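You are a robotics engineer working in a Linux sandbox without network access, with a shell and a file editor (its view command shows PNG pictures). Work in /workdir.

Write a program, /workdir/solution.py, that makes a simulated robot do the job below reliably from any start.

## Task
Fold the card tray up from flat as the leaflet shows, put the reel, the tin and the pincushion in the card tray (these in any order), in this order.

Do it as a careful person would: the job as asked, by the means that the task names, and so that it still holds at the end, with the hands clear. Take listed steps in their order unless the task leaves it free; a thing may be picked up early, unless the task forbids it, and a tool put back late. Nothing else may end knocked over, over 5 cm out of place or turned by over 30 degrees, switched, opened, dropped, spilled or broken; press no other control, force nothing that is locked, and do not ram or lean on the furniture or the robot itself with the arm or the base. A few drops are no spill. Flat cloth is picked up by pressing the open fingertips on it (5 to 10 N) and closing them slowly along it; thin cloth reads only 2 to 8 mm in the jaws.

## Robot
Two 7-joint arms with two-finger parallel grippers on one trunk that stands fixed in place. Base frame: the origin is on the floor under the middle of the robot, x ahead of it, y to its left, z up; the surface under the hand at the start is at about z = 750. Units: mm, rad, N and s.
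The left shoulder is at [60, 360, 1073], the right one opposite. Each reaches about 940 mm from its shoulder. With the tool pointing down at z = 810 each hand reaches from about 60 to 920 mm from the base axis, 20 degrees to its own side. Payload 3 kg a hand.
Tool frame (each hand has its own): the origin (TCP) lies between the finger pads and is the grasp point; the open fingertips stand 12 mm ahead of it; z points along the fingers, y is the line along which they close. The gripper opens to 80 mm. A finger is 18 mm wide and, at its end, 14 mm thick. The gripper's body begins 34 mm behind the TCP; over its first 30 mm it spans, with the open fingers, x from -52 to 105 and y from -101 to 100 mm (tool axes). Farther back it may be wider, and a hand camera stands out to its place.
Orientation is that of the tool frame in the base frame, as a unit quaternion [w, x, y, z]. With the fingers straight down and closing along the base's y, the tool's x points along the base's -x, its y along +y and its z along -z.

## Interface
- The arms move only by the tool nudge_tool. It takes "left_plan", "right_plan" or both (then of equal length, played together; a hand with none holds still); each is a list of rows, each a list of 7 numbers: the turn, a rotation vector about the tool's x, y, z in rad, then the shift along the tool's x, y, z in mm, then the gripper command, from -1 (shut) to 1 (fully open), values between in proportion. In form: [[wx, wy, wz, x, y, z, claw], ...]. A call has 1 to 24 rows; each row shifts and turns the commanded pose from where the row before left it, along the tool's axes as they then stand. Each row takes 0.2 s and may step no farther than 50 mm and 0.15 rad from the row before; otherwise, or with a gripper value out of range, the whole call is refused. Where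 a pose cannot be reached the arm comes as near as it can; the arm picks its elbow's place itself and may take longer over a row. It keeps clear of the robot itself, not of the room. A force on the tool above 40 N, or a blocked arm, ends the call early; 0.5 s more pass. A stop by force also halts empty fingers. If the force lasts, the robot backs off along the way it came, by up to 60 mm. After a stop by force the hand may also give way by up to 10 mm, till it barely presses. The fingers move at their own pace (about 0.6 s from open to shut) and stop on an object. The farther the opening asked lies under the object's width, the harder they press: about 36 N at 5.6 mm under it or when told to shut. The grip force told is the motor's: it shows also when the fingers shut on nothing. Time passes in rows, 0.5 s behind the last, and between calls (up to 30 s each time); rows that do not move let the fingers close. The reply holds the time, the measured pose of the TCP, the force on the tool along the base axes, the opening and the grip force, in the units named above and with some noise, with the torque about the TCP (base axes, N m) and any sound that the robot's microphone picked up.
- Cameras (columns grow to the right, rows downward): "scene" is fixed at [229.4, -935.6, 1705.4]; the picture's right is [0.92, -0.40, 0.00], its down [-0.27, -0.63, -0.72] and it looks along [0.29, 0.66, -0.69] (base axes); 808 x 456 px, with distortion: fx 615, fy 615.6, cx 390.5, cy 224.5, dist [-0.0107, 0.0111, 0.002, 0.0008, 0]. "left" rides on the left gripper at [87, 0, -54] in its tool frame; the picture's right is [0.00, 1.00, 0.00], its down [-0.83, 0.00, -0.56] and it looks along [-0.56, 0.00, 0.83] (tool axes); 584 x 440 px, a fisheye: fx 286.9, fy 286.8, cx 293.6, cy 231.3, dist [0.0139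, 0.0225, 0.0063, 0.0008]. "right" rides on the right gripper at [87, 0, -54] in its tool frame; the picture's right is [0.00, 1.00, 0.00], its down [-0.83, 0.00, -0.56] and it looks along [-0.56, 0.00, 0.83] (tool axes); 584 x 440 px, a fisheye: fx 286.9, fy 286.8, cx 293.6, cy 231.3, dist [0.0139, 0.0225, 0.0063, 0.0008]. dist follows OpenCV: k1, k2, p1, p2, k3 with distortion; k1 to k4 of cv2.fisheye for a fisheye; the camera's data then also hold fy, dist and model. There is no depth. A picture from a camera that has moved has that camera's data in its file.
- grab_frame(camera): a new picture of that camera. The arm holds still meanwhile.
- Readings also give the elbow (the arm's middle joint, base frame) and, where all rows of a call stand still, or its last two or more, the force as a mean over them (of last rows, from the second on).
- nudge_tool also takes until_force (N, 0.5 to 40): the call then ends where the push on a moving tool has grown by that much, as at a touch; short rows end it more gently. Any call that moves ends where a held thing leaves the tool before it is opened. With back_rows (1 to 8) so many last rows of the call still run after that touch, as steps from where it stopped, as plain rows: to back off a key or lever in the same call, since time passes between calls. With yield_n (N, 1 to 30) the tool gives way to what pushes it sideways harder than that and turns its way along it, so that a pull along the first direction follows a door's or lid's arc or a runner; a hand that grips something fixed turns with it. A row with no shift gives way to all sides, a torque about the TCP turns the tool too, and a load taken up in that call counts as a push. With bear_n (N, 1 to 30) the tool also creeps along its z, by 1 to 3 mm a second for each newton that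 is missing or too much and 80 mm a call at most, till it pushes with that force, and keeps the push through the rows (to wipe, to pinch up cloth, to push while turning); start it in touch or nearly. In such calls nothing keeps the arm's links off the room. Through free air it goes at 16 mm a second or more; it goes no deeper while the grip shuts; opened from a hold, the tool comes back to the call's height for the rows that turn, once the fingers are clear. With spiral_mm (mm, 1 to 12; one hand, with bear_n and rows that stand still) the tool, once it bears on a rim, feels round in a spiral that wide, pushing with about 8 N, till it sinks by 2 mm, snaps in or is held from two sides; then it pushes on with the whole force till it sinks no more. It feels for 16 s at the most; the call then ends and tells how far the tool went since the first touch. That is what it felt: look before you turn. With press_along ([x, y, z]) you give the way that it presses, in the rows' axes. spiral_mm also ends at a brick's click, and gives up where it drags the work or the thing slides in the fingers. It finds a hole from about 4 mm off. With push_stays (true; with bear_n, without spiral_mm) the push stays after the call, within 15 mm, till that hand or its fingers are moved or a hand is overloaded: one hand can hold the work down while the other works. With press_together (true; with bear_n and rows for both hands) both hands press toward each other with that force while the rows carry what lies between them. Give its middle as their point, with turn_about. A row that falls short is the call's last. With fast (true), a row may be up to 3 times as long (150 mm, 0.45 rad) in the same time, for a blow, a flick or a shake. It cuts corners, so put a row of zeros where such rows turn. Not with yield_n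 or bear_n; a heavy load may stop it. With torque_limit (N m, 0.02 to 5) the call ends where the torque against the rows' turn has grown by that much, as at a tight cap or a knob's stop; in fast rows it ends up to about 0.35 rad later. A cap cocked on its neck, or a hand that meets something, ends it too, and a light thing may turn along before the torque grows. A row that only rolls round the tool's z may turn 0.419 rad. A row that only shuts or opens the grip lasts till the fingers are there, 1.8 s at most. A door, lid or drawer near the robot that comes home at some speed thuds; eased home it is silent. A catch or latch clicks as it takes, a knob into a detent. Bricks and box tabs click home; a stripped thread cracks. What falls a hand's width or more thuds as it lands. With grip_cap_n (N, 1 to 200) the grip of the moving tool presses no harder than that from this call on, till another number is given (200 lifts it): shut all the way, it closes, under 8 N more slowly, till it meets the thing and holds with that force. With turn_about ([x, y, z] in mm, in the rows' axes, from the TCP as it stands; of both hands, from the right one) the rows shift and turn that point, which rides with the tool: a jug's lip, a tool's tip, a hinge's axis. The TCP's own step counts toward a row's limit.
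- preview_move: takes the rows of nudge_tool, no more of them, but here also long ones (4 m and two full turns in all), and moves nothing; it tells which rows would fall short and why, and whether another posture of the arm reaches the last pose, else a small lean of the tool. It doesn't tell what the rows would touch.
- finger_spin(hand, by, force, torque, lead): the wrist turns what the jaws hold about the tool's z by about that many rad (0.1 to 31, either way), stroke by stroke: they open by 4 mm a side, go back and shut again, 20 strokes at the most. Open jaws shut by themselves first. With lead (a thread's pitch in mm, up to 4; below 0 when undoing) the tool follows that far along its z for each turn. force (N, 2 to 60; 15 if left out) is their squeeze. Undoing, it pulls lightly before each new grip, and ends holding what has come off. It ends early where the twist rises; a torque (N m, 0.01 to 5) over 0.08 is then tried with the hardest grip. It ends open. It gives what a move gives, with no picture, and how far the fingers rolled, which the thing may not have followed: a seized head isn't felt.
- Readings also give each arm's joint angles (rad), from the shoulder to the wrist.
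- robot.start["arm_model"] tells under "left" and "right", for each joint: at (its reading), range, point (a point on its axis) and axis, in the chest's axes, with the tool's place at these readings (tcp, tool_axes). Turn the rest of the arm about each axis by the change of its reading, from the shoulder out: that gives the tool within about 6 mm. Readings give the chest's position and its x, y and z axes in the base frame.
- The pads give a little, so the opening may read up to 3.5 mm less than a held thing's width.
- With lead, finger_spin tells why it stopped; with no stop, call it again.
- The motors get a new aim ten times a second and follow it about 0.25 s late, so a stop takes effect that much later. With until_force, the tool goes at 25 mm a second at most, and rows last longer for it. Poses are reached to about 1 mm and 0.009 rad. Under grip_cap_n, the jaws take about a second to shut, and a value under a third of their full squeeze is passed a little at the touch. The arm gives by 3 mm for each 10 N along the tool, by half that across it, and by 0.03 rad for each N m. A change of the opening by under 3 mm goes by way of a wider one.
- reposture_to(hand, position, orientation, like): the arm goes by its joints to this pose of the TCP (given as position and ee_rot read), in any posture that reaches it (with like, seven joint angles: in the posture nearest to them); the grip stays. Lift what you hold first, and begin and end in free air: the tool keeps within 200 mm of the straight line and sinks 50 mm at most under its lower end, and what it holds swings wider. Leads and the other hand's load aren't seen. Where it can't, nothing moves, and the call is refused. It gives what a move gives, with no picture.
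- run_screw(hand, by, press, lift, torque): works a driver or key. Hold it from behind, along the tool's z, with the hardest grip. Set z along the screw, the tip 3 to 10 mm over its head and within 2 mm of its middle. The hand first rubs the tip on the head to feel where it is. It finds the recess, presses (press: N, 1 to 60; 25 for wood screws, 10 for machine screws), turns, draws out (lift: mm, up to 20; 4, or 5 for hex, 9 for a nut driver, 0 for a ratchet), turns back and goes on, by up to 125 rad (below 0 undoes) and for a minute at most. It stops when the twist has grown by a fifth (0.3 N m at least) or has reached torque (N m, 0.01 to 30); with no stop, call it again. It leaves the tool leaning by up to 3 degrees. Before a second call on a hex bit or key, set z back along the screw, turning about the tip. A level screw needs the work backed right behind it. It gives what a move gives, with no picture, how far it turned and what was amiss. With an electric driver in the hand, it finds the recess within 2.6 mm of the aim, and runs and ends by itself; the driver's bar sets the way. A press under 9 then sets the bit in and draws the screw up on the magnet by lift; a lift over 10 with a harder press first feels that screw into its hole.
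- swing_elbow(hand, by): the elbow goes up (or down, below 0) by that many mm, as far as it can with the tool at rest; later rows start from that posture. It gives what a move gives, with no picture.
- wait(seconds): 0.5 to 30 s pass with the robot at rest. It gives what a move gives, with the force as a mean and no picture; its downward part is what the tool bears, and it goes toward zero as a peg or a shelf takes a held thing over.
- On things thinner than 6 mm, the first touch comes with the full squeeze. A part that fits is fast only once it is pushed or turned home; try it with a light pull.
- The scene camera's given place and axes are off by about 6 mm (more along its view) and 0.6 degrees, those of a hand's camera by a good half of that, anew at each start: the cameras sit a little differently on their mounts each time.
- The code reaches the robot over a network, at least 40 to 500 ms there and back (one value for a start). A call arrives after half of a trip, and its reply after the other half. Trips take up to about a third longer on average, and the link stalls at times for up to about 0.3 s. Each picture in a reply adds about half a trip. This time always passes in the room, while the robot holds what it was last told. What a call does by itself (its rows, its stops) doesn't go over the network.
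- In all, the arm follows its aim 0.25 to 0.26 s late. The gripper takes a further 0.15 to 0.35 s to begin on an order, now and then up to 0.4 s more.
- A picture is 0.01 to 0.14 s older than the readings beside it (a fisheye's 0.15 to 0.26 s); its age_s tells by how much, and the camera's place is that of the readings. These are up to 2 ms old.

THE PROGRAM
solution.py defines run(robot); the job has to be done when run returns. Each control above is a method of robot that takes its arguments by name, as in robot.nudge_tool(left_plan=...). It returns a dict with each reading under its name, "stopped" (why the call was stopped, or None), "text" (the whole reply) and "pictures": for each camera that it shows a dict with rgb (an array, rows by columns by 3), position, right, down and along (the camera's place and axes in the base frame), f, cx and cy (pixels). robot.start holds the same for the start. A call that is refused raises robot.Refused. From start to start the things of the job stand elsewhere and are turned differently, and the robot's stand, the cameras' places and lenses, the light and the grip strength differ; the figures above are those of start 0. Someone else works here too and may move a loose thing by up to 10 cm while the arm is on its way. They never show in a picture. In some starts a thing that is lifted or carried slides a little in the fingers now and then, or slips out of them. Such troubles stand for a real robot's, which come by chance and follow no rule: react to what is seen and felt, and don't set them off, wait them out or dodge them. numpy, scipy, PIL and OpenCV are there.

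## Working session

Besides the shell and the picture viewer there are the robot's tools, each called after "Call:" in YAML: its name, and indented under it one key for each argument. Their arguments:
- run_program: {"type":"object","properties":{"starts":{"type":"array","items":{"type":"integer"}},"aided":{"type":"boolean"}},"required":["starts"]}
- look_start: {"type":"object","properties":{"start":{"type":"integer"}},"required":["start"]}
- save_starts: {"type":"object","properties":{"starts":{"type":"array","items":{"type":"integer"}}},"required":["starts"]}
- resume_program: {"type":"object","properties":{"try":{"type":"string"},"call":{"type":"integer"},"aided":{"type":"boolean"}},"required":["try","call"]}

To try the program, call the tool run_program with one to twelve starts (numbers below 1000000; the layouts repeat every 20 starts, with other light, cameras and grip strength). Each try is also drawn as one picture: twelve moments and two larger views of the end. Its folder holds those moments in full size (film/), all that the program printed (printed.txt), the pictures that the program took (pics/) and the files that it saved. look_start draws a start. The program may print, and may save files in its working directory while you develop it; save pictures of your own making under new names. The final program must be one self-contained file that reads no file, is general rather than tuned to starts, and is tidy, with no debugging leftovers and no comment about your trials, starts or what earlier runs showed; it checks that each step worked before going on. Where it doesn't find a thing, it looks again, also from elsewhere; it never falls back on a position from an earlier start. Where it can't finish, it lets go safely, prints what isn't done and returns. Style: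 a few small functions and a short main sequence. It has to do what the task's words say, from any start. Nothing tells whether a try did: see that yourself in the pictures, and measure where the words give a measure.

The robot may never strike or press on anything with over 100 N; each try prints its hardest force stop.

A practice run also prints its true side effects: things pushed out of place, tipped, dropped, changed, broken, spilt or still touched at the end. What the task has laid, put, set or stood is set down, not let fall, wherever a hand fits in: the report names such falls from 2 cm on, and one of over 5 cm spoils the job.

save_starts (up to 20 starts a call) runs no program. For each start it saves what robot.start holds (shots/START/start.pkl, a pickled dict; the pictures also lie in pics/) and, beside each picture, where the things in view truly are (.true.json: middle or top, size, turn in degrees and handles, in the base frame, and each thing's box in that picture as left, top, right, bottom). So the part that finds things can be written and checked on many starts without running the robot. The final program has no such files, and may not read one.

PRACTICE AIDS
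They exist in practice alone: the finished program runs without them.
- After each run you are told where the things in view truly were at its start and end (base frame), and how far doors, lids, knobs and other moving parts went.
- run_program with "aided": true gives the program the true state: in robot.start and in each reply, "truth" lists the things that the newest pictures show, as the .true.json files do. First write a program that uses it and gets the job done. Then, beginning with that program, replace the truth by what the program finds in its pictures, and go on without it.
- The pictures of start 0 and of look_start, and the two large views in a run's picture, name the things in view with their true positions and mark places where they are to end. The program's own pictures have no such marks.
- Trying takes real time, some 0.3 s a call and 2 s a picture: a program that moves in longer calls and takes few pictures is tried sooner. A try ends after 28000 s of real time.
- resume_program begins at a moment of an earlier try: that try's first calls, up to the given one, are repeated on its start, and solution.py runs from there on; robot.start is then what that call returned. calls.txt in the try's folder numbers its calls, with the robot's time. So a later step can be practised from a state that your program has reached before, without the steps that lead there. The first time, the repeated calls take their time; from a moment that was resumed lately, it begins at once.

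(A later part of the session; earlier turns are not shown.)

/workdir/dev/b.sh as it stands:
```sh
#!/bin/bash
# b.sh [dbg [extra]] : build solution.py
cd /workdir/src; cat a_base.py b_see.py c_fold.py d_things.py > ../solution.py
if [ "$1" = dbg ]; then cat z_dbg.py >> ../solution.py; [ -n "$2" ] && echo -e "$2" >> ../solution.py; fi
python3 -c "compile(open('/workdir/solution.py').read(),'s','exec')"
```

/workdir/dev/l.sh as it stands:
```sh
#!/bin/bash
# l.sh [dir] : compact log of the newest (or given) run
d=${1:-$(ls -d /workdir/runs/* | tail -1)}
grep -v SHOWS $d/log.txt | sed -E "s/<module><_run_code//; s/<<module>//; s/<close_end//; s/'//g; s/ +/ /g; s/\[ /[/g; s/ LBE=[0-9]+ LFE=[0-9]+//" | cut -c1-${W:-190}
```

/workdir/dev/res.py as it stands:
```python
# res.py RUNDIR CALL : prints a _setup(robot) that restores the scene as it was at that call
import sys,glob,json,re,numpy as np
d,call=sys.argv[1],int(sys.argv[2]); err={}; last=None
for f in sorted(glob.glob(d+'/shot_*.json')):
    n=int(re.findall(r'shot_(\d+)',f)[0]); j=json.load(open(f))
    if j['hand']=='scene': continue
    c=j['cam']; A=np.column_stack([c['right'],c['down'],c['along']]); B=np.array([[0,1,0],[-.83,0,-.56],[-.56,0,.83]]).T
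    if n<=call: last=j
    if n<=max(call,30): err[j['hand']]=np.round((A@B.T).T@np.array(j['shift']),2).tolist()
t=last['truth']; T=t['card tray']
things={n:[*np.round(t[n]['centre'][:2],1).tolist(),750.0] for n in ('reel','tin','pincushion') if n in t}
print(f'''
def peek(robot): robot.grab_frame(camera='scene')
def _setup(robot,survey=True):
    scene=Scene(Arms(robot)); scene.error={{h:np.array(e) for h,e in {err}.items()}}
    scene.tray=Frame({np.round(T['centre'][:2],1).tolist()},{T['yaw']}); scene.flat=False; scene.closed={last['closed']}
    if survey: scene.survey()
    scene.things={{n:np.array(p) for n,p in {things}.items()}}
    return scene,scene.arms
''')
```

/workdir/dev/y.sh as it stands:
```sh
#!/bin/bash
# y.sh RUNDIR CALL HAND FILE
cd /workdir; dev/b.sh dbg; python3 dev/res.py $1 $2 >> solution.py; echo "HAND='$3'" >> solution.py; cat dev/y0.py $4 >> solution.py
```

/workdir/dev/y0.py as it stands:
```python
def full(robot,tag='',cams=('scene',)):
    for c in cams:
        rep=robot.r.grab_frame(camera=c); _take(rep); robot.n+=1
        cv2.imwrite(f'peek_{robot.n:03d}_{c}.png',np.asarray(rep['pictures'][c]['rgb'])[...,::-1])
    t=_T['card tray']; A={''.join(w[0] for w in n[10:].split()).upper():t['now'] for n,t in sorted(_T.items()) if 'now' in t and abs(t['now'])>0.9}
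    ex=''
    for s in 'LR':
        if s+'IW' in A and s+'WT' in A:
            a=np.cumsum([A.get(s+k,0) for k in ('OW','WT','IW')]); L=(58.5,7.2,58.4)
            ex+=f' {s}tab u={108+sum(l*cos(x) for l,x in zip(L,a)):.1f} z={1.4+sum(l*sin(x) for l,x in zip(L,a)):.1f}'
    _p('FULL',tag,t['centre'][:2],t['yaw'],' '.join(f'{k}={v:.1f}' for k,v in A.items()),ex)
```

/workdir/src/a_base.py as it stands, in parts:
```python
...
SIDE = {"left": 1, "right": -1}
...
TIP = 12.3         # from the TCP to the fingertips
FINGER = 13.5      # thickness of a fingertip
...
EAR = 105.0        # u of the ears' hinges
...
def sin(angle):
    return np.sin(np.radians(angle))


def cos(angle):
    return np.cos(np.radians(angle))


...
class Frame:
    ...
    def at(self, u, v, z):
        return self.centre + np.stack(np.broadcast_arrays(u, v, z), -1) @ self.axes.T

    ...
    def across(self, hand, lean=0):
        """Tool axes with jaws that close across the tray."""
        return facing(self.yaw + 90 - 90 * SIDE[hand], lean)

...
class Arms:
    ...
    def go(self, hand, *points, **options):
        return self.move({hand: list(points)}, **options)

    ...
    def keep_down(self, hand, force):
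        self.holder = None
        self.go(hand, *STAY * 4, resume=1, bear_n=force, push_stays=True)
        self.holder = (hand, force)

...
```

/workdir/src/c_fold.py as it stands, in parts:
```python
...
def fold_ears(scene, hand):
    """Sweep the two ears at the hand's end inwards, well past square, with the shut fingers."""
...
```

```bash
cd /workdir && W=200 dev/l.sh runs/079_start10 | awk '$1>=345 && $1<=440 || /TROUBLE/' | grep -vE "travel|grab<|rise<|reposture" | head -90
```

```text
 TROUBLE stopped in row 8 (left hand): the force on the tool passed its limit at 42 N (the readings are from after the stop); the commanded pose is now the measured one
345 press_home l* p[106.1 1.2 29.5] F[2.5 1. 2.5] w9.4 g6 | r p[-96.9 -1.2 67. ] F[-1.6 -0.3 8.6] w46.2 g0 
346 press_home {bear_n: 15} l* p[106.1 1. 29.3] F[0.9 6.4 12.6] w9.4 g6 | r p[-96.9 -1.2 67.1] F[-0.5 -0.3 7.8] w46.2 g0 
347 press_home {bear_n: 30} l* p[106.2 0.7 29. ] F[-1.6 11. 28.8] w9.5 g6 | r p[-97. -1.1 67.1] F[-1.2 -1.8 7.5] w46.2 g0 
348 press_home {bear_n: 2} l* p[106.1 1. 29.2] F[0.1 1.2 2.9] w9.5 g6 | r p[-96.9 -1.2 67. ] F[-1.9 -0.6 8.6] w46.2 g0 
349 press_home l* p[105.8 0.9 29.5] F[-0.7 0.5 3.4] w13.6 g0 | r p[-96.9 -1.2 67. ] F[-1.5 -0.6 9.2] w46.2 g0 
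350 press_home l* p[105.9 0.9 29.6] F[-0.2 -0.5 3. ] w9.8 g2 | r p[-96.9 -1.2 67.1] F[-0.9 -0. 7.7] w46.2 g0 
351 press_home {bear_n: 15} l* p[106. 0.7 29.1] F[-1. 5. 12.9] w9.8 g1 | r p[-96.9 -1.2 67.1] F[-0.7 -1.6 7.4] w46.2 g0 
352 press_home {bear_n: 30} l* p[106.1 0.4 28.9] F[-1.2 8.1 27.3] w9.9 g1 | r p[-97. -1.2 67.1] F[-0.2 -1.1 7.8] w46.2 g0 
353 press_home {bear_n: 2} l* p[106. 0.8 29.1] F[1.1 0.4 3.4] w10.2 g2 | r p[-96.9 -1.2 67. ] F[-1.8 0.2 7.8] w46.2 g0 
354 release<draw_walls_in l p[106. 1. 29.3] F[0.5 0.7 3.2] w10.1 g2 | r* p[-97.9 -1.5 69.1] F[-0.7 -2.1 5.6] w66.1 g0 
356 draw_walls_in l p[105.4 1. 29.1] F[-1.2 0.1 3.6] w10.1 g1 | r* p[-108.7 1.1 80.7] F[0.4 1.3 0.1] w80.2 g0 
357 draw_walls_in {bear_n: 7} l p[105.4 1. 29.1] F[0.6 0.2 2.8] w10.1 g2 | r* p[-107.4 0.3 70.2] F[-0.1 -1.8 5.9] w79.8 g0 
358 draw_walls_in l p[105.5 1.1 29.1] F[-0.4 1.2 3.9] w10.1 g1 | r* p[-104.7 0.3 69.1] F[-1.9 -0.2 8.7] w69.6 g0 
359 keep_down<draw_walls_in {bear_n: 10, push_stays: True} l p[105.5 1.1 29.1] F[-0.9 0.7 3.3] w10.1 g1 | r* p[-104.7 0.3 69. ] F[-1.9 1. 9.4] w69.6 g0 
360 draw_walls_in l p[105.6 1.1 29.1] F[-0. 0.6 2.7] w10.1 g1 | r* p[-103.7 -0.1 67.8] F[-5.4 -0.9 9.5] w59.3 g0 
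361 keep_down<draw_walls_in {bear_n: 10, push_stays: True} l p[105.6 1.1 29.1] F[0.9 0.8 2.8] w10.1 g1 | r* p[-103.6 -0. 67.8] F[-5.1 -0.8 10.4] w59.3 g0 
362 draw_walls_in l p[107. 1. 29.3] F[2.7 -0.2 3.1] w10.4 g3 | r* p[-101.7 -0.4 67.4] F[-6.6 -1.4 12.7] w50.0 g1 
363 keep_down<draw_walls_in {bear_n: 10, push_stays: True} l p[107. 1. 29.3] F[2.4 1.2 3.2] w10.4 g3 | r* p[-101.5 -0.3 67.5] F[-5.8 -1.9 10.3] w49.6 g2 
364 draw_walls_in l p[108. 1.2 29.5] F[4. -0. 1.7] w10.7 g3 | r* p[-99.3 -0.4 67.5] F[-6.6 -3.1 10.6] w40.2 g2 
365 keep_down<draw_walls_in {bear_n: 10, push_stays: True} l p[108. 1.2 29.5] F[4.6 0.1 2.7] w10.7 g4 | r* p[-99.2 -0.5 67.5] F[-5.2 -3.7 9.6] w40.2 g1 
366 draw_walls_in l p[107.7 1.3 29.5] F[4.4 1.1 1.8] w10.4 g3 | r* p[-98.7 0.1 67.4] F[-5.2 -1.2 10.2] w46.4 g0 
367 keep_down<draw_walls_in {bear_n: 8, push_stays: True} l p[107.7 1.3 29.5] F[4.6 0.5 3.4] w10.4 g3 | r* p[-98.7 0.1 67.5] F[-4.4 0.3 8.5] w46.4 g0 
368 press_home l* p[105.8 1.4 29.5] F[0.4 1.8 3.6] w14.5 g0 | r p[-98.7 0.1 67.5] F[-3.5 -0.4 7.9] w46.4 g0 
369 press_home l* p[107.4 1.8 29.5] F[4.2 0.8 3.6] w10.1 g5 | r p[-98.2 -0. 67.5] F[-2.5 -1.4 8.6] w46.4 g1 
370 press_home {bear_n: 15} l* p[107.4 1.7 29.4] F[2.5 5.4 13. ] w10.2 g5 | r p[-98.2 0.1 67.5] F[-3.1 -1.8 8. ] w46.7 g1 
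371 press_home {bear_n: 30} l* p[107.5 1.3 29. ] F[0.2 12.7 29.2] w10.2 g5 | r p[-98.4 0.2 67.5] F[-1.4 -2. 7.9] w46.8 g2 
372 press_home {bear_n: 2} l* p[107.5 1.4 29.2] F[4.9 1.5 2.9] w10.2 g5 | r p[-98.3 0.1 67.4] F[-2.3 -2.3 7.9] w46.7 g1 
373 press_home l* p[106.3 1. 29.3] F[1.5 2. 3.1] w14.0 g0 | r p[-98.3 0.1 67.4] F[-1.7 -1.6 9. ] w46.7 g1 
374 press_home l* p[107.2 1.4 29.4] F[3.5 2.1 3.6] w9.6 g10 | r p[-98.2 0.3 67.5] F[-1.6 -3.3 7.2] w46.7 g1 
375 press_home {bear_n: 15} l* p[107.3 1.3 29.3] F[1.4 6.7 15.3] w9.6 g10 | r p[-98.1 0.5 67.6] F[-1.1 -2.4 8. ] w46.8 g1 
376 press_home {bear_n: 30} l* p[107.3 1.1 29. ] F[0.6 12.4 29.4] w9.6 g9 | r p[-98.1 0.5 67.6] F[-0.7 -1.7 7.7] w46.8 g2 
377 press_home {bear_n: 2} l* p[107. 1.9 29.1] F[3.2 1.5 1.8] w9.6 g10 | r p[-98.1 0.5 67.6] F[-1.4 -1.3 7.1] w46.8 g1 
378 press_home l* p[106.5 2. 29.8] F[-2.7 -0.5 1.9] w14.2 g1 | r p[-98. 0.8 67.7] F[-1.3 -1.2 7.8] w46.5 g1 
379 press_home l* p[108. 2.2 29.8] F[3.4 1.3 2.6] w9.6 g35 | r p[-97.6 0.9 67.5] F[-2.1 -0.5 10.3] w46.6 g0 
380 press_home {bear_n: 15} l* p[107.5 1.4 29.1] F[-0.2 5.3 15.3] w11.0 g5 | r p[-97.7 0.8 67.6] F[-0.4 -0.2 8.5] w46.5 g1 
381 press_home {bear_n: 30} l* p[107.6 1.1 28.7] F[-1.8 11.2 31.7] w10.8 g5 | r p[-97.8 0.9 67.6] F[-0.5 -1.5 7.3] w46.8 g1 
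382 press_home {bear_n: 2} l* p[107.4 1.9 29. ] F[2.4 0.5 1.2] w10.8 g4 | r p[-97.8 0.7 67.5] F[-1.4 -0.6 8.7] w46.4 g1 
383 release<draw_walls_in l p[106.7 2.2 29.6] F[1.1 0.6 0.3] w9.8 g2 | r* p[-98. 0.7 70.2] F[-0.8 -0.9 1.1] w66.5 g0 [stopped in row 3 (left hand): the held thing left the tool; the commanded pose is 
384 release<draw_walls_in l p[106.7 2. 29.6] F[-0.9 0.8 -0.8] w9.7 g2 | r* p[-98.3 0.6 71.9] F[0.2 0.1 0.8] w66.1 g0 
386 draw_walls_in l p[106.5 2. 29.7] F[1. 0.1 0.6] w9.7 g1 | r* p[-109.5 0.4 79.9] F[-1.5 0. 0. ] w80.0 g0 
387 draw_walls_in {bear_n: 7} l p[106.6 2.1 29.7] F[-0.5 0.5 -0.4] w9.7 g1 | r* p[-109. -0.6 70.3] F[-1.3 -1.8 7.1] w79.8 g0 
388 draw_walls_in l p[106.7 2.2 29.7] F[0.4 1.3 0.3] w9.8 g1 | r* p[-106.6 -0.4 69.9] F[-2.1 -0.7 7.7] w69.5 g0 
389 keep_down<draw_walls_in {bear_n: 10, push_stays: True} l p[106.7 2.2 29.8] F[0.9 1.3 0.3] w9.8 g2 | r* p[-105.2 -0.6 69.5] F[-2.7 0.6 11.3] w69.3 g0 
390 draw_walls_in l p[106.7 2.2 29.8] F[0.9 0.1 0.5] w9.8 g2 | r* p[-102.3 -0.7 68.3] F[-1. -1.6 10.5] w59.7 g0 
391 keep_down<draw_walls_in {bear_n: 10, push_stays: True} l p[106.7 2.2 29.8] F[0.7 0.1 0.7] w9.8 g2 | r* p[-102.3 -0.6 68.3] F[-1.6 -1.4 10.4] w59.7 g0 
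392 draw_walls_in l p[107.4 2.4 29.4] F[1.9 0.6 0.6] w10.1 g2 | r* p[-100.9 -1.5 67.3] F[-5.7 -2.2 12.3] w50.4 g2 
393 keep_down<draw_walls_in {bear_n: 10, push_stays: True} l p[107.4 2.4 29.4] F[2.1 1.3 1.6] w10.1 g2 | r* p[-101. -1.4 67.4] F[-4.3 -3.4 10.4] w50.8 g2 
394 draw_walls_in l p[108.2 2.6 29.8] F[4. 2.1 -0.4] w10.5 g3 | r* p[-99.2 -2.1 67.5] F[-7. -4. 12.1] w40.1 g1 
395 keep_down<draw_walls_in {bear_n: 10, push_stays: True} l p[108.2 2.6 29.8] F[4. 1.4 0. ] w10.5 g3 | r* p[-98.7 -2.1 67.6] F[-5.2 -3.3 9.6] w40.2 g2 
396 draw_walls_in l p[108.1 2.6 29.9] F[3.3 1.3 0.1] w10.5 g3 | r* p[-98.3 0.3 67.5] F[-3.8 0.7 10.3] w45.9 g0 
397 keep_down<draw_walls_in {bear_n: 8, push_stays: True} l p[108.1 2.6 29.9] F[3.4 1.1 1.3] w10.5 g3 | r* p[-98.3 0.1 67.7] F[-4.3 0.5 8. ] w45.9 g0 
 TROUBLE the tabs have not clicked
398 release<let_go l* p[107.7 2.5 30.3] F[0.4 0. 2.1] w30.3 g0 | r p[-98.2 0.2 67.7] F[-2.2 1.1 8.5] w45.9 g0 
400 release<let_go l p[106.7 2.7 170.4] F[0.3 -0.2 0.2] w30.2 g0 | r* p[-95.9 0.1 71.4] F[0.5 1.1 9.4] w65.9 g0 
404 LOOK left BW=75 FW=77 LIW=74 LOW=51 LWT=37 RBE=80 RFE=87
406 pinch_wall<hold_wall l p[250.4 -0.1 138.2] F[-0.8 0.6 0.8] w0.0 g28 | r* p[-76.8 -73.2 84.8] F[-0.1 1. 0.3] w60.4 g0 
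407 lower<pinch_wall {until_force: 8} l p[250.2 -0.3 137.8] F[-0.2 0.2 1. ] w0.0 g28 | r* p[-77.5 -68.8 36. ] F[0. 1.4 -0.6] w60.4 g0 
408 pinch_wall<hold_wall l p[250.2 -0.3 137.8] F[0.5 0.2 0.1] w0.0 g28 | r* p[-77.4 -68.7 36.5] F[0.6 -0. 0.8] w2.5 g36 
409 keep_down<hold_wall {bear_n: 14, push_stays: True} l p[250. -0.2 138.1] F[-0.4 -0.1 -0.8] w0.0 g28 | r* p[-77. -68.8 36.4] F[-5.2 0.8 14.7] w2.5 g36 
410 start_flap l* p[249.7 0.4 68.3] F[-0.1 -0.6 0. ] w0.0 g28 | r p[-76.9 -68.8 36.4] F[-5.6 1.1 14. ] w2.5 g35 
411 lower<start_flap {until_force: 8} l* p[249.6 -0.3 17.5] F[0.2 0.8 0.8] w0.0 g28 | r p[-76.5 -68.8 36.5] F[-2.9 1.4 15.1] w2.5 g36 
412 touch_table<start_flap {until_force: 2} l* p[249.1 0.4 12.3] F[0.3 0.6 0.4] w0.0 g28 | r p[-76.3 -68.8 36.4] F[-4.1 0.3 15.3] w2.5 g37 
413 press<start_flap {bear_n: 6} l* p[239.4 -0. 15.6] F[2.3 1.5 3.3] w0.0 g28 | r p[-76.3 -68.8 36.4] F[-1.3 0.6 11.4] w2.5 g36 
414 press<start_flap {bear_n: 6} l* p[237. 0.3 16. ] F[3.5 0.3 6.1] w0.0 g28 | r p[-76.3 -68.8 36.3] F[-3.3 0. 13.8] w2.5 g36 
415 sweep<raise_flap l* p[153.7 -0.4 98.7] F[-0.2 0.5 -0.5] w0.0 g28 | r p[-76. -68.8 36.2] F[-2.3 0.9 12.9] w2.5 g36 
416 sweep<raise_flap l* p[87.5 0.6 94.5] F[0.3 -0. 0.3] w0.0 g29 | r p[-75.9 -68.8 36.2] F[-3.1 -1.1 15. ] w2.5 g36 
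417 sweep<raise_flap l* p[211.6 1.3 80.5] F[-0.5 1.1 -0.2] w0.0 g28 | r p[-75.8 -68.8 36.1] F[-2.5 0.2 14.4] w2.5 g36 
418 sweep<raise_flap l* p[104.9 -0.7 81.2] F[0.4 -1. 1.3] w0.0 g28 | r p[-75.6 -69.1 35.9] F[-3.8 1. 11.5] w2.5 g36 
419 straddle<raise_flap l* p[109. 1.1 71.5] F[0.3 0.3 1. ] w45.5 g0 | r p[-75.5 -69.3 35.8] F[-3.5 1.5 12.2] w2.5 g36 
420 straddle<raise_flap l* p[97.1 0.1 58. ] F[3.1 -0.4 3.3] w36.8 g1 | r p[-75.9 -69.3 35.7] F[-2.9 0.4 14.2] w2.7 g36 
421 release<draw_walls_in l p[96.8 0.7 56.4] F[0.7 0.7 2.1] w36.8 g1 | r* p[-77.5 -68.9 35.9] F[0.3 -1.3 0.1] w22.5 g0 
423 draw_walls_in l p[96.5 0.7 56.1] F[-1.2 -0.2 -0.3] w36.5 g0 | r* p[-110. 0.5 79.9] F[1.1 0.4 -0.9] w80.2 g0 
424 draw_walls_in {bear_n: 7} l p[96.5 0.7 56.1] F[-0.8 0.8 0.4] w36.5 g0 | r* p[-108.8 0.6 73.8] F[0.4 -1.2 6. ] w79.6 g0 
425 draw_walls_in l p[96.9 0.7 56.1] F[2.1 0.3 0.3] w36.9 g1 | r* p[-106.2 0.2 72.7] F[-0.2 -0.4 7.6] w69.3 g0 
426 keep_down<draw_walls_in {bear_n: 10, push_stays: True} l p[96.9 0.7 56.1] F[2.3 -0.6 0.8] w36.9 g1 | r* p[-105.6 0.4 72.6] F[-1.6 0.3 10.9] w69.1 g0 
427 draw_walls_in l p[96.7 0.7 56. ] F[0.8 -0.4 1.1] w36.9 g0 | r* p[-103.6 0.6 71. ] F[-0.6 0. 8. ] w59.4 g0 
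428 keep_down<draw_walls_in {bear_n: 10, push_stays: True} l p[96.7 0.7 56. ] F[0.8 -0.4 0. ] w36.9 g1 | r* p[-103.4 0.6 70.9] F[0.1 1.1 8.7] w59.4 g0 
429 draw_walls_in l p[96.7 0.7 56. ] F[0.8 -0.1 -0.2] w36.9 g1 | r* p[-101.7 0.7 69.6] F[-1.8 -0.1 9.7] w49.1 g0 
430 keep_down<draw_walls_in {bear_n: 10, push_stays: True} l p[96.7 0.7 56. ] F[1.6 1.2 0.3] w36.9 g1 | r* p[-101.7 0.7 69.6] F[-1.1 -0.4 10. ] w49.1 g0 
431 draw_walls_in l p[96.7 0.7 55.9] F[-0.1 -0.1 0.5] w36.4 g0 | r* p[-98.7 0.5 68.2] F[-0.6 0.1 8.5] w39.6 g0 
432 keep_down<draw_walls_in {bear_n: 10, push_stays: True} l p[96.7 0.7 56. ] F[0.8 -0.1 0.4] w37.1 g1 | r* p[-98.3 0.7 68.1] F[1.3 -0.1 8.1] w39.5 g0 
433 draw_walls_in l p[96.7 0.7 56. ] F[1.8 -0.1 0.5] w37.1 g1 | r* p[-97.9 0.5 69.4] F[0.4 0.2 12.1] w44.8 g0 
434 keep_down<draw_walls_in {bear_n: 8, push_stays: True} l p[96.7 0.7 56. ] F[1.5 0.8 0. ] w37.1 g0 | r* p[-98.4 0.6 69.7] F[1.7 -1.8 7.6] w45.5 g0 
435 tuck_flap l* p[95.4 -0.6 63.5] F[1.1 -1. -1.4] w43.2 g1 | r p[-98.7 0.8 69.7] F[-0.4 -0.5 7.3] w45.5 g0 
436 tuck_flap l* p[96.2 0.7 55.1] F[2.2 0.6 1.2] w35.1 g1 | r p[-98.3 0.9 69.4] F[0.3 0.4 8.2] w45.1 g0 
437 tuck_flap l* p[99.4 1. 47.8] F[-1.3 -0.2 0.2] w26.8 g1 | r p[-98.3 0.9 69.3] F[1.1 0.1 7.7] w45.1 g0 
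438 tuck_flap l* p[97. -0.3 31.5] F[0.1 -0.3 1.1] w26.1 g0 | r p[-98.3 0.9 69.3] F[-0.3 -0.4 7.9] w45.1 g0 
439 tuck_flap l* p[102.9 0.4 30.8] F[-2. -0.3 0.1] w8.6 g36 | r p[-98.9 0.7 69.2] F[-0.3 0.1 8.5] w45.1 g0 
440 press_home l* p[103.4 0.9 31.2] F[-1. 0.1 -1.7] w13.1 g0 | r p[-98.4 0.7 69.2] F[-1.1 -0.4 8. ] w45.1 g0 
```

```bash
cd /workdir && W=200 dev/l.sh runs/079_start10 | awk '$1>=136 && $1<=170' | grep -vE "travel|grab<|rise<|reposture" | head -50; for r in 079_start0 079_start17; do W=200 dev/l.sh runs/$r | grep -E "draw_walls_in|tuck_flap|press_home" | head -32; done
```

```text
136 LOOK left BW=75 FW=76 LFE=-1 RFE=-1
138 pinch_wall<hold_wall l p[162.1 1.5 137.1] F[0.1 0.3 -0.1] w0.2 g28 | r* p[-78.2 -73.5 85.6] F[0.6 -0.5 1.2] w60.0 g0 
139 lower<pinch_wall {until_force: 8} l p[162.2 1.3 137. ] F[-0.6 -0.4 -0.3] w0.2 g28 | r* p[-77.9 -67.2 35.8] F[-0.7 0.9 -1.1] w60.0 g0 
140 pinch_wall<hold_wall l p[162. 1. 137.] F[0.4 -0.7 -0.1] w0.2 g28 | r* p[-77.7 -67.2 36.1] F[0.6 -0. 2.6] w2.5 g36 
141 keep_down<hold_wall {bear_n: 14, push_stays: True} l p[161.9 1.3 137.2] F[0. -0.4 -0.2] w0.2 g28 | r* p[-77.6 -67.3 36.1] F[-6.6 1.6 14.2] w2.5 g36 
142 fold_ears<fold_tray l* p[149.2 -95.3 92.8] F[0.4 -0.7 -0.4] w0.2 g28 | r p[-77.3 -67.5 36. ] F[-2.5 1.1 12.5] w2.5 g36 
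143 lower<fold_ears {until_force: 8} l* p[148.5 -95.1 42.6] F[-0.3 0.3 -1.4] w0.2 g28 | r p[-77. -67.4 36. ] F[-6.3 1.6 12.8] w2.5 g36 
144 fold_ears<fold_tray l* p[76. -32.5 42.9] F[0.9 0.5 1.1] w0.2 g28 | r p[-76.7 -67.4 35.7] F[-3.9 0.5 13.2] w2.5 g36 
145 fold_ears<fold_tray l* p[72.8 -36. 43.2] F[-0.3 0.8 -0.8] w0.2 g28 | r p[-76.6 -67.6 35.7] F[-4.6 0.4 12.5] w2.5 g36 
146 fold_ears<fold_tray l* p[144.1 -40. 92.3] F[0.2 0. -0.7] w0.2 g28 | r p[-76.5 -67.6 35.6] F[-2.9 1.4 12.5] w2.5 g36 
147 fold_ears<fold_tray l* p[147.2 108.9 91.8] F[0.4 -0.1 -0.5] w0.2 g28 | r p[-76.4 -67.6 35.6] F[-3. 0.1 13.1] w2.5 g36 
148 lower<fold_ears {until_force: 8} l* p[148.7 108.8 42.4] F[0.1 0.6 -0.1] w0.2 g28 | r p[-76.3 -67.6 35.5] F[-2.4 -0.7 13.9] w2.5 g36 
149 fold_ears<fold_tray l* p[133.7 36.6 46.5] F[4.6 4.8 4.4] w0.2 g0 | r p[-89. -77.7 36.4] F[-5.5 -4.6 0.4] w2.5 g36 [stopped in row 19 (left hand): the force on the tool passed its limit at 42 N (th
150 keep_down<fold_ears {bear_n: 14, push_stays: True} l p[133.9 36.8 46.4] F[4.7 5.2 5.3] w0.2 g0 | r* p[-88.8 -77.8 36.3] F[-8.3 -2.1 11.6] w2.7 g36 
151 fold_ears<fold_tray l* p[118.6 31.5 47.8] F[3.9 3.6 3.6] w0.2 g0 | r p[-98. -85.1 36. ] F[-4.9 -3. 2.8] w2.7 g36 [stopped in row 8 (left hand): the force on the tool passed its limit at 42 N (the 
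152 release<let_go l* p[119.3 31.8 47.9] F[2.9 3.5 2.3] w0.2 g0 | r p[-97.5 -85.3 36. ] F[-5.4 -2.9 1.5] w2.7 g35 
153 let_go<let_go_safely l* p[123.9 39.1 47.6] F[-0.2 1.9 1.6] w0.2 g0 | r p[-95.3 -83.8 35.9] F[0.2 -1.6 0.1] w2.7 g36 
155 release<let_go l p[125.3 39.4 168.1] F[-0.1 0.2 0. ] w0.2 g0 | r* p[-95. -83.2 36.2] F[-0.5 -0.2 -0.1] w22.5 g0 
159 LOOK left BW=75 FW=76 LIW=1 RWT=1
162 pinch_wall<hold_wall l p[162.2 0.4 137.4] F[0.3 0.4 -0.2] w0.1 g28 | r* p[-79. -73.3 86.4] F[-1. -0. -0.2] w59.7 g0 
163 lower<pinch_wall {until_force: 8} l p[162.3 0.4 137.3] F[0.4 0.6 0.7] w0.1 g28 | r* p[-77.9 -67.7 35.1] F[-0.1 -1.3 -0.5] w59.7 g0 
164 pinch_wall<hold_wall l p[162.4 0.3 137.3] F[-0.4 -0. 0.5] w0.1 g28 | r* p[-77.9 -67.7 35.6] F[0.4 -0.3 0.4] w2.5 g36 
165 keep_down<hold_wall {bear_n: 14, push_stays: True} l p[162.2 0.6 137.5] F[0. 0. 0.4] w0.1 g28 | r* p[-77.8 -68. 35.5] F[-4. 2.6 14.2] w2.5 g36 
166 fold_ears<fold_tray l* p[148.9 -95.2 93. ] F[0.1 -0.4 0.7] w0.1 g28 | r p[-77.6 -68.1 35.5] F[-3.7 2.8 15.3] w2.5 g36 
167 lower<fold_ears {until_force: 8} l* p[149.6 -94.9 41.8] F[0.2 0.2 -0.5] w0.1 g28 | r p[-77.2 -68. 35.5] F[-4.1 1.4 16.2] w2.5 g36 
168 fold_ears<fold_tray l* p[75.8 -33. 43.3] F[-0.3 0.3 1. ] w0.1 g28 | r p[-76.9 -68.2 35.4] F[-1.5 1.6 12.8] w2.5 g36 
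169 fold_ears<fold_tray l* p[72.3 -36.3 42.8] F[-0.1 1.6 0.3] w0.1 g28 | r p[-76.9 -68.3 35.3] F[-1.4 1.1 14. ] w2.5 g36 
170 fold_ears<fold_tray l* p[146.2 -41.2 91.6] F[-0.2 -0.2 -0.2] w0.1 g27 | r p[-76.8 -68.3 35.3] F[-2.4 2.8 11.8] w2.5 g36 
181 release<draw_walls_in l* p[79.4 -66.6 33.8] F[0.3 -0.6 -0.5] w22.4 g0 | r p[-96.6 -1.6 69.9] F[0.3 -1. 2.9] w47.3 g0 
182 rise<draw_walls_in l* p[77.7 -66.5 89.6] F[0.4 0.2 0.1] w22.4 g0 | r p[-96.6 -1.4 69.8] F[-0.5 0.2 1.8] w47.3 g0 
183 draw_walls_in l* p[109.3 1.2 80.2] F[0.1 0. -0.2] w80.1 g0 | r p[-96.6 -1.5 69.8] F[1. -0.3 2.3] w47.2 g1 
184 draw_walls_in {bear_n: 7} l* p[108.2 -0.2 73.2] F[1.4 -2.6 6.4] w79.8 g0 | r p[-96.6 -1.4 69.8] F[-0.7 0.6 1.5] w47.2 g0 
185 draw_walls_in l* p[105.7 0.5 72. ] F[0.3 -2.5 6. ] w69.4 g0 | r p[-96.6 -1.4 69.8] F[0.6 0.1 2.6] w47.2 g1 
186 keep_down<draw_walls_in {bear_n: 10, push_stays: True} l* p[105. 0.5 71.8] F[0.9 -0.6 9.2] w69.0 g0 | r p[-96.6 -1.4 69.9] F[-0.9 0.2 2.2] w47.2 g0 
187 draw_walls_in l* p[102. 1.2 70.2] F[1.4 0.1 9.1] w59.6 g0 | r p[-96.6 -1.4 69.9] F[-0. -0.5 1.8] w47.2 g0 
188 keep_down<draw_walls_in {bear_n: 10, push_stays: True} l* p[102. 1.2 70.2] F[0.7 -0.6 10.3] w59.6 g0 | r p[-96.6 -1.4 69.9] F[0.1 -0.5 2.6] w47.2 g0 
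189 draw_walls_in l* p[100.8 1.5 68.7] F[1.2 -0.6 8.8] w50.2 g0 | r p[-96.6 -1.4 69.9] F[-0.2 1.2 2. ] w47.2 g0 
190 keep_down<draw_walls_in {bear_n: 10, push_stays: True} l* p[100.7 1.4 68.7] F[1. -0.2 9.6] w49.6 g0 | r p[-96.6 -1.4 69.9] F[-0.6 -0.7 2. ] w47.2 g1 
191 draw_walls_in l* p[98.8 1.8 66.9] F[1.3 0.9 7.5] w39.2 g0 | r p[-96.6 -1.4 69.8] F[0.3 0.2 1.4] w47.2 g0 
192 keep_down<draw_walls_in {bear_n: 10, push_stays: True} l* p[98.5 1.7 66.6] F[0.5 -0.7 9.3] w39.2 g0 | r p[-96.6 -1.4 69.9] F[-0.5 -0.5 2.7] w47.2 g1 
193 draw_walls_in l* p[97.4 1.4 68.1] F[-0.4 -0.3 12. ] w45.5 g0 | r p[-96.6 -1.4 69.9] F[0.1 -0.8 1.9] w47.2 g0 
194 keep_down<draw_walls_in {bear_n: 8, push_stays: True} l* p[97.6 1.5 68.3] F[-1. -1.1 8.9] w45.8 g0 | r p[-96.6 -1.4 69.8] F[0.2 1.2 1.8] w47.2 g1 
195 tuck_flap l p[97.7 1.6 68.3] F[0.7 -0.9 8.6] w45.8 g0 | r* p[-95. 0.2 64.5] F[-0.1 0.6 0.1] w43.2 g2 
196 tuck_flap l p[98. 1.6 68.4] F[-0.5 0. 8. ] w45.9 g0 | r* p[-96. -0.2 53.9] F[-0.3 0.1 2.5] w35.2 g1 
197 tuck_flap l p[98.1 1.7 68.3] F[0.1 -1.5 7.5] w46.0 g0 | r* p[-99.8 -0.1 45.4] F[1.6 -0.8 -0.7] w24.3 g2 
198 tuck_flap l p[98.4 1.8 68.5] F[-0. -0.5 0.3] w46.5 g0 | r* p[-97.7 0. 32.2] F[0.3 0.7 0.7] w36.4 g4 [stopped in row 7 (left hand): the force on the tool passed its limit at 40 N (the readings are 
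199 keep_down<tuck_flap {bear_n: 8, push_stays: True} l* p[97.7 1.6 68.5] F[-0.5 1.3 7.4] w46.4 g0 | r p[-99.2 -0.6 32.4] F[-3.3 0.6 0.1] w26.9 g4 
200 tuck_flap l p[97.7 1.6 68.4] F[1.9 -0.1 8.8] w46.4 g0 | r* p[-99.3 -0.7 32.2] F[-2. 1. 1.1] w26.8 g4 
201 tuck_flap l p[98.1 1.8 68.4] F[1.7 0.3 6.6] w46.5 g0 | r* p[-105.3 -0.6 31.7] F[-2.6 0. 1.5] w8.9 g26 
202 press_home l p[97.5 1.7 68.2] F[0.6 1.7 8. ] w46.0 g0 | r* p[-103.6 -0.9 30.8] F[1.4 -0.9 2.4] w13.3 g6 
203 press_home l p[97.3 1.9 67.8] F[0. 1.3 8.3] w46.0 g0 | r* p[-105.5 -0.5 30.9] F[-1.9 -0.5 0. ] w10.3 g13 
204 press_home {bear_n: 15} l p[97.6 1.7 67.8] F[0.4 1.2 8.1] w46.0 g0 | r* p[-104.7 -0.8 30.3] F[3.1 1.2 3.2] w12.4 g1 [stopped in row 4 (right hand): the held thing left the tool; the commanded pose
205 press_home {bear_n: 15} l p[97.6 1.7 67.8] F[-1.1 1.4 7.6] w45.7 g0 | r* p[-105.4 -1.3 29.8] F[2.5 5.8 12.8] w9.6 g6 
206 press_home {bear_n: 30} l p[98.2 1.6 67.9] F[1.1 -0.6 8.1] w45.7 g0 | r* p[-106.2 -1.7 30.2] F[0.3 0.2 3.6] w23.6 g1 [stopped in row 5 (right hand): the held thing left the tool; the commanded pos
207 press_home {bear_n: 30} l p[98.2 1.6 67.9] F[-0.1 -0.3 8.4] w45.7 g0 | r* p[-105.6 -2.3 29.7] F[0.9 8. 24.4] w9.6 g4 
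208 press_home {bear_n: 2} l p[97.7 1.6 67.9] F[1.6 1.4 7.7] w45.9 g0 | r* p[-105.6 -0.8 29.9] F[-0.3 -0.1 1.1] w9.3 g2 [stopped in row 5 (right hand): the held thing left the tool; the commanded pose
209 press_home {bear_n: 2} l p[97.7 1.6 67.9] F[-0.8 -1.4 8.6] w45.9 g0 | r* p[-105.7 -1.2 29.4] F[0.8 6.9 16.9] w9.3 g3 
210 press_home l p[97.6 1.7 67.8] F[0.5 -1.2 9. ] w45.7 g0 | r* p[-105.6 -1. 29.9] F[-1.8 0.2 3.9] w13.4 g0 
211 press_home l p[97.6 1.7 67.8] F[0.7 -0.2 8.8] w45.9 g0 | r* p[-105.8 -1.2 29.9] F[-1.1 0.9 2.2] w8.9 g22 
212 press_home {bear_n: 15} l p[97.6 1.7 67.9] F[0.2 -0.4 7.4] w45.9 g0 | r* p[-105.7 -1.5 29.8] F[0.8 6.1 16.6] w8.9 g22 
202 release<draw_walls_in l p[96.7 -0.3 70.8] F[-1.3 0.6 1.7] w47.3 g0 | r* p[-78.1 -67.3 35.4] F[-0.5 -0.6 0.5] w22.5 g0 
203 rise<draw_walls_in l p[96.7 -0.3 70.7] F[-0.6 0.3 1.3] w47.3 g0 | r* p[-79.4 -67.4 91.1] F[0.2 0.4 0. ] w22.5 g0 
204 draw_walls_in l p[96.8 -0.4 70.8] F[-0.4 -0.3 2.2] w47.4 g0 | r* p[-110. 1.1 79.6] F[0.2 -0.7 0. ] w79.7 g0 
205 draw_walls_in {bear_n: 7} l p[96.6 -0.4 70.8] F[-0.2 0.2 2.7] w47.4 g0 | r* p[-108.7 0.7 73.5] F[-0.1 -0.2 6.8] w79.0 g0 
206 draw_walls_in l p[96.6 -0.4 70.8] F[0.1 0.3 2.2] w47.4 g1 | r* p[-106.2 0.5 72.1] F[0.4 1.1 7.6] w69.7 g0 
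207 keep_down<draw_walls_in {bear_n: 10, push_stays: True} l p[96.6 -0.4 70.8] F[0.2 -0.2 2.2] w47.4 g0 | r* p[-105.8 0.5 71.9] F[-1.1 1.6 9.3] w69.0 g0 
208 draw_walls_in l p[96.6 -0.4 70.8] F[-0.6 -0.3 1.1] w47.4 g0 | r* p[-103.4 0.6 70.2] F[-1.3 0.9 9.6] w59.2 g0 
209 keep_down<draw_walls_in {bear_n: 10, push_stays: True} l p[96.6 -0.4 70.8] F[-0.8 -0.6 2.7] w47.4 g0 | r* p[-103.2 0.5 70.1] F[0.6 1.7 9.9] w59.4 g0 
210 draw_walls_in l p[96.6 -0.4 70.8] F[-0.2 -0.4 1.9] w47.4 g1 | r* p[-101.2 0.5 68.7] F[-2. 0.6 9. ] w49.8 g0 
211 keep_down<draw_walls_in {bear_n: 10, push_stays: True} l p[96.6 -0.4 70.8] F[0.7 -0.9 1.4] w47.4 g0 | r* p[-101. 0.4 68.6] F[0.3 0.3 10. ] w49.5 g0 
212 draw_walls_in l p[96.6 -0.4 70.9] F[-0.4 0.3 2.3] w47.4 g0 | r* p[-98.7 0. 66.1] F[-1.2 1.3 7.3] w39.3 g0 
213 keep_down<draw_walls_in {bear_n: 10, push_stays: True} l p[96.6 -0.4 70.8] F[-0.1 -1. 2.1] w47.4 g0 | r* p[-98.1 0.4 65.9] F[-1.1 2.2 10.3] w38.6 g0 
214 draw_walls_in l p[96.6 -0.4 70.9] F[0. -0.7 2. ] w47.4 g1 | r* p[-96.8 -0. 67.5] F[-0.4 0.9 13.2] w45.0 g0 
215 keep_down<draw_walls_in {bear_n: 8, push_stays: True} l p[96.6 -0.4 70.8] F[-0.5 -0.4 2.5] w47.4 g1 | r* p[-96.8 -0. 67.8] F[1.5 1.1 8.6] w45.5 g0 
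216 tuck_flap l* p[95. 0.9 63.9] F[0.1 -0.6 3. ] w42.4 g0 | r p[-97.1 0. 67.9] F[1. 0.3 7.1] w45.5 g0 
217 tuck_flap l* p[96.2 0.9 54.2] F[1.4 0.2 2.4] w35.4 g1 | r p[-97.3 -0. 67.9] F[1.9 -0.5 7. ] w45.5 g0 
218 tuck_flap l* p[99.1 0.6 47.4] F[-3.5 0.1 1.1] w24.9 g2 | r p[-97.5 0. 67.9] F[1.4 0.1 6.6] w45.5 g0 
219 tuck_flap l* p[96.6 0.2 32.9] F[-3.5 0.5 2.8] w26.4 g1 | r p[-98.1 -0.2 67.7] F[0.5 1. 8.2] w45.3 g0 
220 tuck_flap l* p[104.1 0.2 30.5] F[-2.2 0.1 1.9] w9.8 g16 | r p[-98. -0.4 67.7] F[0.8 1.2 7.6] w45.7 g0 
221 press_home l* p[103.1 0.7 30.9] F[-2.1 0.2 1.8] w14.9 g2 | r p[-98. -0.5 67.6] F[0. 1.1 7.8] w45.4 g0 
222 press_home l* p[103.7 0.2 30.8] F[-0.6 0.9 0.4] w11.5 g7 | r p[-97.8 -0.5 67.6] F[1.3 0.4 8.2] w45.7 g0 
223 press_home {bear_n: 15} l* p[104.5 -0.3 30.1] F[-3.3 5.5 14.1] w10.3 g5 | r p[-98. -0.6 67.6] F[0.8 1.5 6. ] w45.6 g0 
224 press_home {bear_n: 30} l* p[104.2 -0.8 29.4] F[-3.6 9.6 27.8] w10.9 g6 | r p[-98.2 -0.5 67.5] F[1.5 -2.4 9. ] w45.3 g0 
225 press_home {bear_n: 2} l* p[104.7 -0.6 29.6] F[1.2 0.6 3.1] w9.6 g3 | r p[-98. -0.5 67.5] F[-1.8 0.5 7.9] w45.3 g0 
226 press_home l* p[104.2 -0.6 29.8] F[0.7 0.1 3.3] w13.9 g0 | r p[-97.9 -0.4 67.5] F[0.3 0.2 8.9] w45.3 g0 
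227 press_home l* p[104.8 -0.1 29.9] F[1.8 -0.5 4.9] w9.1 g4 | r p[-98.1 -0.5 67.5] F[1.6 1.2 8.9] w45.4 g0 
228 press_home {bear_n: 15} l* p[104.8 -0.4 29.6] F[0.7 5.4 14.9] w9.1 g4 | r p[-98.4 -0.4 67.5] F[1.3 -0.1 8.4] w45.3 g0 
229 press_home {bear_n: 30} l* p[105.1 -0.9 27.6] F[-1.8 12.7 30.3] w9.7 g5 | r p[-98.5 -0.5 67.5] F[0.7 -1.5 7.6] w45.3 g0 [heard: click, click]
230 press_home {bear_n: 2} l* p[105. -0.5 27.8] F[1.8 -0.3 2. ] w9.6 g5 | r p[-98.3 -0.5 67.5] F[-1.1 0.5 7.8] w45.7 g0 
268 tuck_flap l p[80.8 64.6 32.9] F[1.5 1.2 11.3] w2.6 g24 | r* p[-96.9 0.6 63.4] F[-0.1 -0.5 2. ] w41.9 g1 
269 tuck_flap l p[80.8 64.7 32.8] F[1.9 1.9 13.7] w2.6 g24 | r* p[-97.6 0.3 53.6] F[-0.9 -0.5 -0.1] w34.9 g2 
270 tuck_flap l p[80.5 64.6 32.4] F[1.5 0.5 14.7] w2.6 g24 | r* p[-100.7 0.1 46.8] F[2.6 2.7 1.3] w24.9 g2 
```

```bash
cd /workdir && for s in src_061 src_066; do sed -n '/^def draw_walls_in/,/^def tuck_flap/p' $s/c_fold.py; done; ls runs | tail -50 | tr '\n' ' '; for r in runs/079_start{0,10,17} runs/06[1-6]*; do echo $r $(grep -E "=====|LOOK" $r/log.txt | grep -A1 -E "pull_tray" | tail -1); done
```

```text
def draw_walls_in(arms, tray, hand):
    """Press on the two ears at the hand's end and draw them together, so that both long walls stand upright.

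    The ears are also drawn past square: one that stuck out would block the flap at this end.
    """
    def over_ears(z):
        return tray.at(SIDE[hand] * 109, 0, z + TIP), tray.across(hand), 80

    arms.holder = None
    arms.go(hand, (None, None, 40))
    arms.rise([hand], 90)
    arms.go(hand, over_ears(78), over_ears(68), *STAY)
    arms.go(hand, *STAY * 5, resume=1, bear_n=7)
    expect(abs(arms.position(hand)[2] - TABLE - TIP - 61) < 6, "the ears are not felt")
    for opening in (70, 60, 48):
        arms.go(hand, arms.shifted(hand, -1.2 * UP - 3.5 * SIDE[hand] * tray.u, opening), *STAY * 2, resume=1)
        arms.keep_down(hand, 10)


def tuck_flap(arms, tray, hand):
def draw_walls_in(arms, tray, hand):
    """Press on the two ears at the hand's end and draw them together, so that both long walls stand upright.

    The ears are also drawn past square: one that stuck out would block the flap at this end.
    """
    def over_ears(z):
        return tray.at(SIDE[hand] * 109, 0, z + TIP), tray.across(hand), 80

    arms.holder = None
    arms.release([hand])
    arms.rise([hand], 90)
    arms.go(hand, over_ears(78), over_ears(68), *STAY)
    arms.go(hand, *STAY * 6, resume=1, bear_n=7)
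    expect(arms.feels(hand) > 2 and arms.position(hand)[2] > TABLE + TIP + 55, "the ears are not felt")
    for opening in (70, 60, 48):
        arms.go(hand, arms.shifted(hand, -1.2 * UP - 3.5 * SIDE[hand] * tray.u, opening), *STAY * 2, resume=1)
        arms.keep_down(hand, 10)


def tuck_flap(arms, tray, hand):
048_start15 048_start16 048_start19 049_start12 050_start1 050_start12 050_start13 050_start19 051_start12 052_start19 053_start12 054_start19 055_start19 056_start19 057_start19 058_start12 059_start12 060_start12 061_start12 061_start19 061_start2 061_start3 062_start19 063_start19 064_start19 065_start19 066_start3 066_start4 066_start5 066_start6 066_start7 066_start8 067_start5 068_start5 069_start5 070_start5 071_start6 072_start6 073_start6 074_start6 075_start6 076_start5 077_start5 078_start6 079_start0 079_start10 079_start11 079_start14 079_start17 079_start18 runs/079_start0 226 LOOK right BW=85 FW=84 LBE=89 LFE=89 LIW=91 LOW=89 LWT=88 RBE=85 RFE=81
runs/079_start10 453 LOOK left BW=84 FW=84 LBE=89 LFE=89 LIW=93 LOW=89 LWT=85 RBE=80 RFE=87
runs/079_start17 237 LOOK left BW=86 FW=86 LBE=89 LFE=89 LIW=99 LOW=89 LWT=79 RBE=83 RFE=90
runs/061_start12
runs/061_start19
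runs/061_start2
runs/061_start3
runs/062_start19 8 LOOK right BW=87 FW=87 LBE=81 LFE=86 RBE=89 RFE=89 RIW=99 ROW=89 RWT=79
runs/063_start19
runs/064_start19
runs/065_start19
runs/066_start3 223 LOOK left BW=84 FW=84 LBE=89 LFE=89 LIW=99 LOW=89 LWT=80 RBE=80 RFE=88
runs/066_start4 256 LOOK left BW=83 FW=91 LBE=89 LFE=89 LIW=99 LOW=89 LWT=79 RBE=74 RFE=89
runs/066_start5
runs/066_start6
runs/066_start7 248 LOOK right BW=87 FW=88 LBE=80 LFE=85 RBE=89 RFE=89 RIW=99 ROW=89 RWT=79
runs/066_start8 229 LOOK right BW=86 FW=85 LBE=89 LFE=89 LIW=100 LOW=89 LWT=78 RBE=87 RFE=82
```

```bash
cd /workdir && grep -E "^(136|159|182) LOOK" runs/079_start10/log.txt; grep -h "^149 \|^151 " runs/079_start10/log.txt | cut -c1-400; grep -l "heard: click'" runs/*/log.txt; grep -h -o "heard: [a-z, ]*" runs/*/log.txt | sort | uniq -c; grep -c "fold_ears.*passed its limit" runs/*/log.txt | grep -v ":0"
cat > dev/y1.py <<'EOF'
def _run0(robot):
    scene,arms=_setup(robot,False); hand=HAND; tray=scene.tray
    arms.aim['right']=(*arms.aim['right'][:2],0); arms.aim['left']=(*arms.aim['left'][:2],0)
    def finger(u, v, z):
        axes = tray.across(hand, 10)
        return tray.at(SIDE[hand] * u, v, z) - TIP * axes[:, 2], axes, 0
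    def on_ear(wall, hinge, angle, z=30):
        clear = FINGER * abs(cos(angle)) + 9 * sin(angle) + 1.5
        return finger(EAR + 42 * cos(angle) + clear * sin(angle),
                      wall * (hinge - 42 * sin(angle) + clear * cos(angle)), z)
    full(robot,'0')
    arms.keep_down('right',14)
    try:
        for a in (0,15,30,45,60,75,90):
            arms.go(hand,on_ear(1,72,a),step=7)
            full(robot,str(a),('scene','left'))
    except Trouble: full(robot,'T',('scene','left','right'))
EOF
dev/y.sh runs/079_start10 148 left dev/y1.py
```

```text
136 LOOK left BW=75 FW=76 LFE=-1 RFE=-1
159 LOOK left BW=75 FW=76 LBE=85 LFE=7 LIW=1 RWT=1
182 LOOK left BW=75 FW=70 LBE=89 LFE=82 LIW=1 RWT=1
149 fold_ears<fold_tray  l* p[133.7  36.6  46.5] F[4.6 4.8 4.4] w0.2 g0 | r p[-89.  -77.7  36.4] F[-5.5 -4.6  0.4] w2.5 g36 ['stopped in row 19 (left hand): the force on the tool passed its limit at 42 N (the readings are from after the stop); the commanded pose is now the measured one']
151 fold_ears<fold_tray  l* p[118.6  31.5  47.8] F[3.9 3.6 3.6] w0.2 g0 | r p[-98.  -85.1  36. ] F[-4.9 -3.   2.8] w2.7 g36 ['stopped in row 8 (left hand): the force on the tool passed its limit at 42 N (the readings are from after the stop); the commanded pose is now the measured one']
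     43 heard: click, click
      4 heard: thud
runs/048_start15/log.txt:1
runs/050_start1/log.txt:1
runs/079_start10/log.txt:2
```

Call:
resume_program:
  try: "079_start10"
  call: 148
  aided: true

```text
start 10: the program ran to its end; ended at 269 s after 23 calls; force stops 0; side effects: kit tray left front ear is still touched; kit tray back is still touched; picture: runs/080_start10/film.png
truly, at the start (base frame, mm): card tray middle [562.0, -11.0, 751.0], turned -52.0 degrees; reel middle [412.0, -232.0, 774.0], turned -152.0 degrees; card tray inside top [565.0, -8.0, 753.0], turned -52.0 degrees; tin middle [565.0, -296.0, 764.0], turned -102.0 degrees; pincushion middle [563.0, 459.0, 767.0], turned 78.0 degrees; card tray right front ear middle [572.0, -175.0, 751.0], turned to 0.0 degrees (shut 90.0, open 0.0); card tray left back ear middle [552.0, 153.0, 751.0], turned to 0.0 degrees (shut 90.0, open 0.0); card tray front wall middle [487.0, -70.0, 751.0], turned to 0.0 degrees (shut 90.0, open 0.0); card tray right outer wall middle [647.0, -119.0, 751.0], turned to 0.0 degrees (shut 90.0, open 0.0); card tray right wall top middle [667.0, -144.0, 751.0], turned to 0.0 degrees (shut 90.0, open 0.0); card tray back wall middle [637.0, 49.0, 751.0], turned to 0.0 degrees (shut 90.0, open 0.0); card tray right inner wall middle [687.0, -169.0, 751.0], turned to 0.0 degrees (shut 90.0, open 0.0); card tray left outer wall middle [477.0, 97.0, 751.0], turned to 0.0 degrees (shut 90.0, open 0.0); card tray left wall top middle [457.0, 123.0, 751.0], turned to 0.0 degrees (shut 90.0, open 0.0); card tray left inner wall middle [437.0, 147.0, 751.0], turned to 0.0 degrees (shut 90.0, open 0.0); card tray right back ear middle [720.0, -58.0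, 751.0], turned to 0.0 degrees (shut 90.0, open 0.0)
truly, at the end (base frame, mm): card tray middle [520.0, 56.0, 752.0], turned -128.0 degrees; reel middle [417.0, -338.0, 774.0], turned -151.0 degrees; card tray inside top [523.0, 54.0, 753.0], turned -128.0 degrees; tin middle [565.0, -296.0, 764.0], turned -102.0 degrees; pincushion middle [563.0, 459.0, 767.0], turned 78.0 degrees; card tray left front ear middle [555.0, 161.0, 781.0], turned to 93.0 degrees (shut 90.0, open 0.0); card tray right back ear middle [489.0, -91.0, 779.0], turned to -0.9 degrees (shut 90.0, open 0.0); card tray left outer wall middle [606.0, 164.0, 752.0], turned to 0.0 degrees (shut 90.0, open 0.0); card tray left back ear middle [616.0, 117.0, 779.0], turned to 85.4 degrees (shut 90.0, open 0.0); card tray left wall top middle [626.0, 189.0, 752.0], turned to 0.9 degrees (shut 90.0, open 0.0); card tray back wall middle [572.0, 15.0, 781.0], turned to 90.1 degrees (shut 90.0, open 0.0); card tray right outer wall middle [435.0, -51.0, 752.0], turned to 0.3 degrees (shut 90.0, open 0.0); card tray left inner wall middle [646.0, 214.0, 752.0], turned to 0.1 degrees (shut 90.0, open 0.0); card tray right wall top middle [415.0, -77.0, 752.0], turned to 0.0 degrees (shut 90.0, open 0.0); card tray front wall middle [467.0, 98.0, 781.0], turned to 87.3 degrees (shut 90.0, open 0.0); card tray right inner wall middle [395.0, -102.0, 752.0], turned to -0.0 degrees (shut 90.0, open 0.0)
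truly, parts that move: card tray right front ear turns from 90 (shut) to 0 (open) degrees: 0 at the start, -6.3 to 6.5 on the way, -1 at the end; card tray left back ear turns from 90 (shut) to 0 (open) degrees: 0 at the start, -4 to 160 on the way, 85.4 at the end; card tray front wall turns from 90 (shut) to 0 (open) degrees: 0 at the start, 0 to 140.1 on the way, 87.3 at the end; card tray right outer wall turns from 90 (shut) to 0 (open) degrees: 0 at the start, 0 to 0.3 on the way, 0.3 at the end; card tray right wall top turns from 90 (shut) to 0 (open) degrees: 0 at the start, 0 to 0 on the way, 0 at the end; card tray back wall turns from 90 (shut) to 0 (open) degrees: 0 at the start, 0 to 138.4 on the way, 90.1 at the end; card tray right inner wall turns from 90 (shut) to 0 (open) degrees: 0 at the start, 0 to 0 on the way, -0 at the end; card tray left outer wall turns from 90 (shut) to 0 (open) degrees: 0 at the start, 0 to 0.1 on the way, 0 at the end
```

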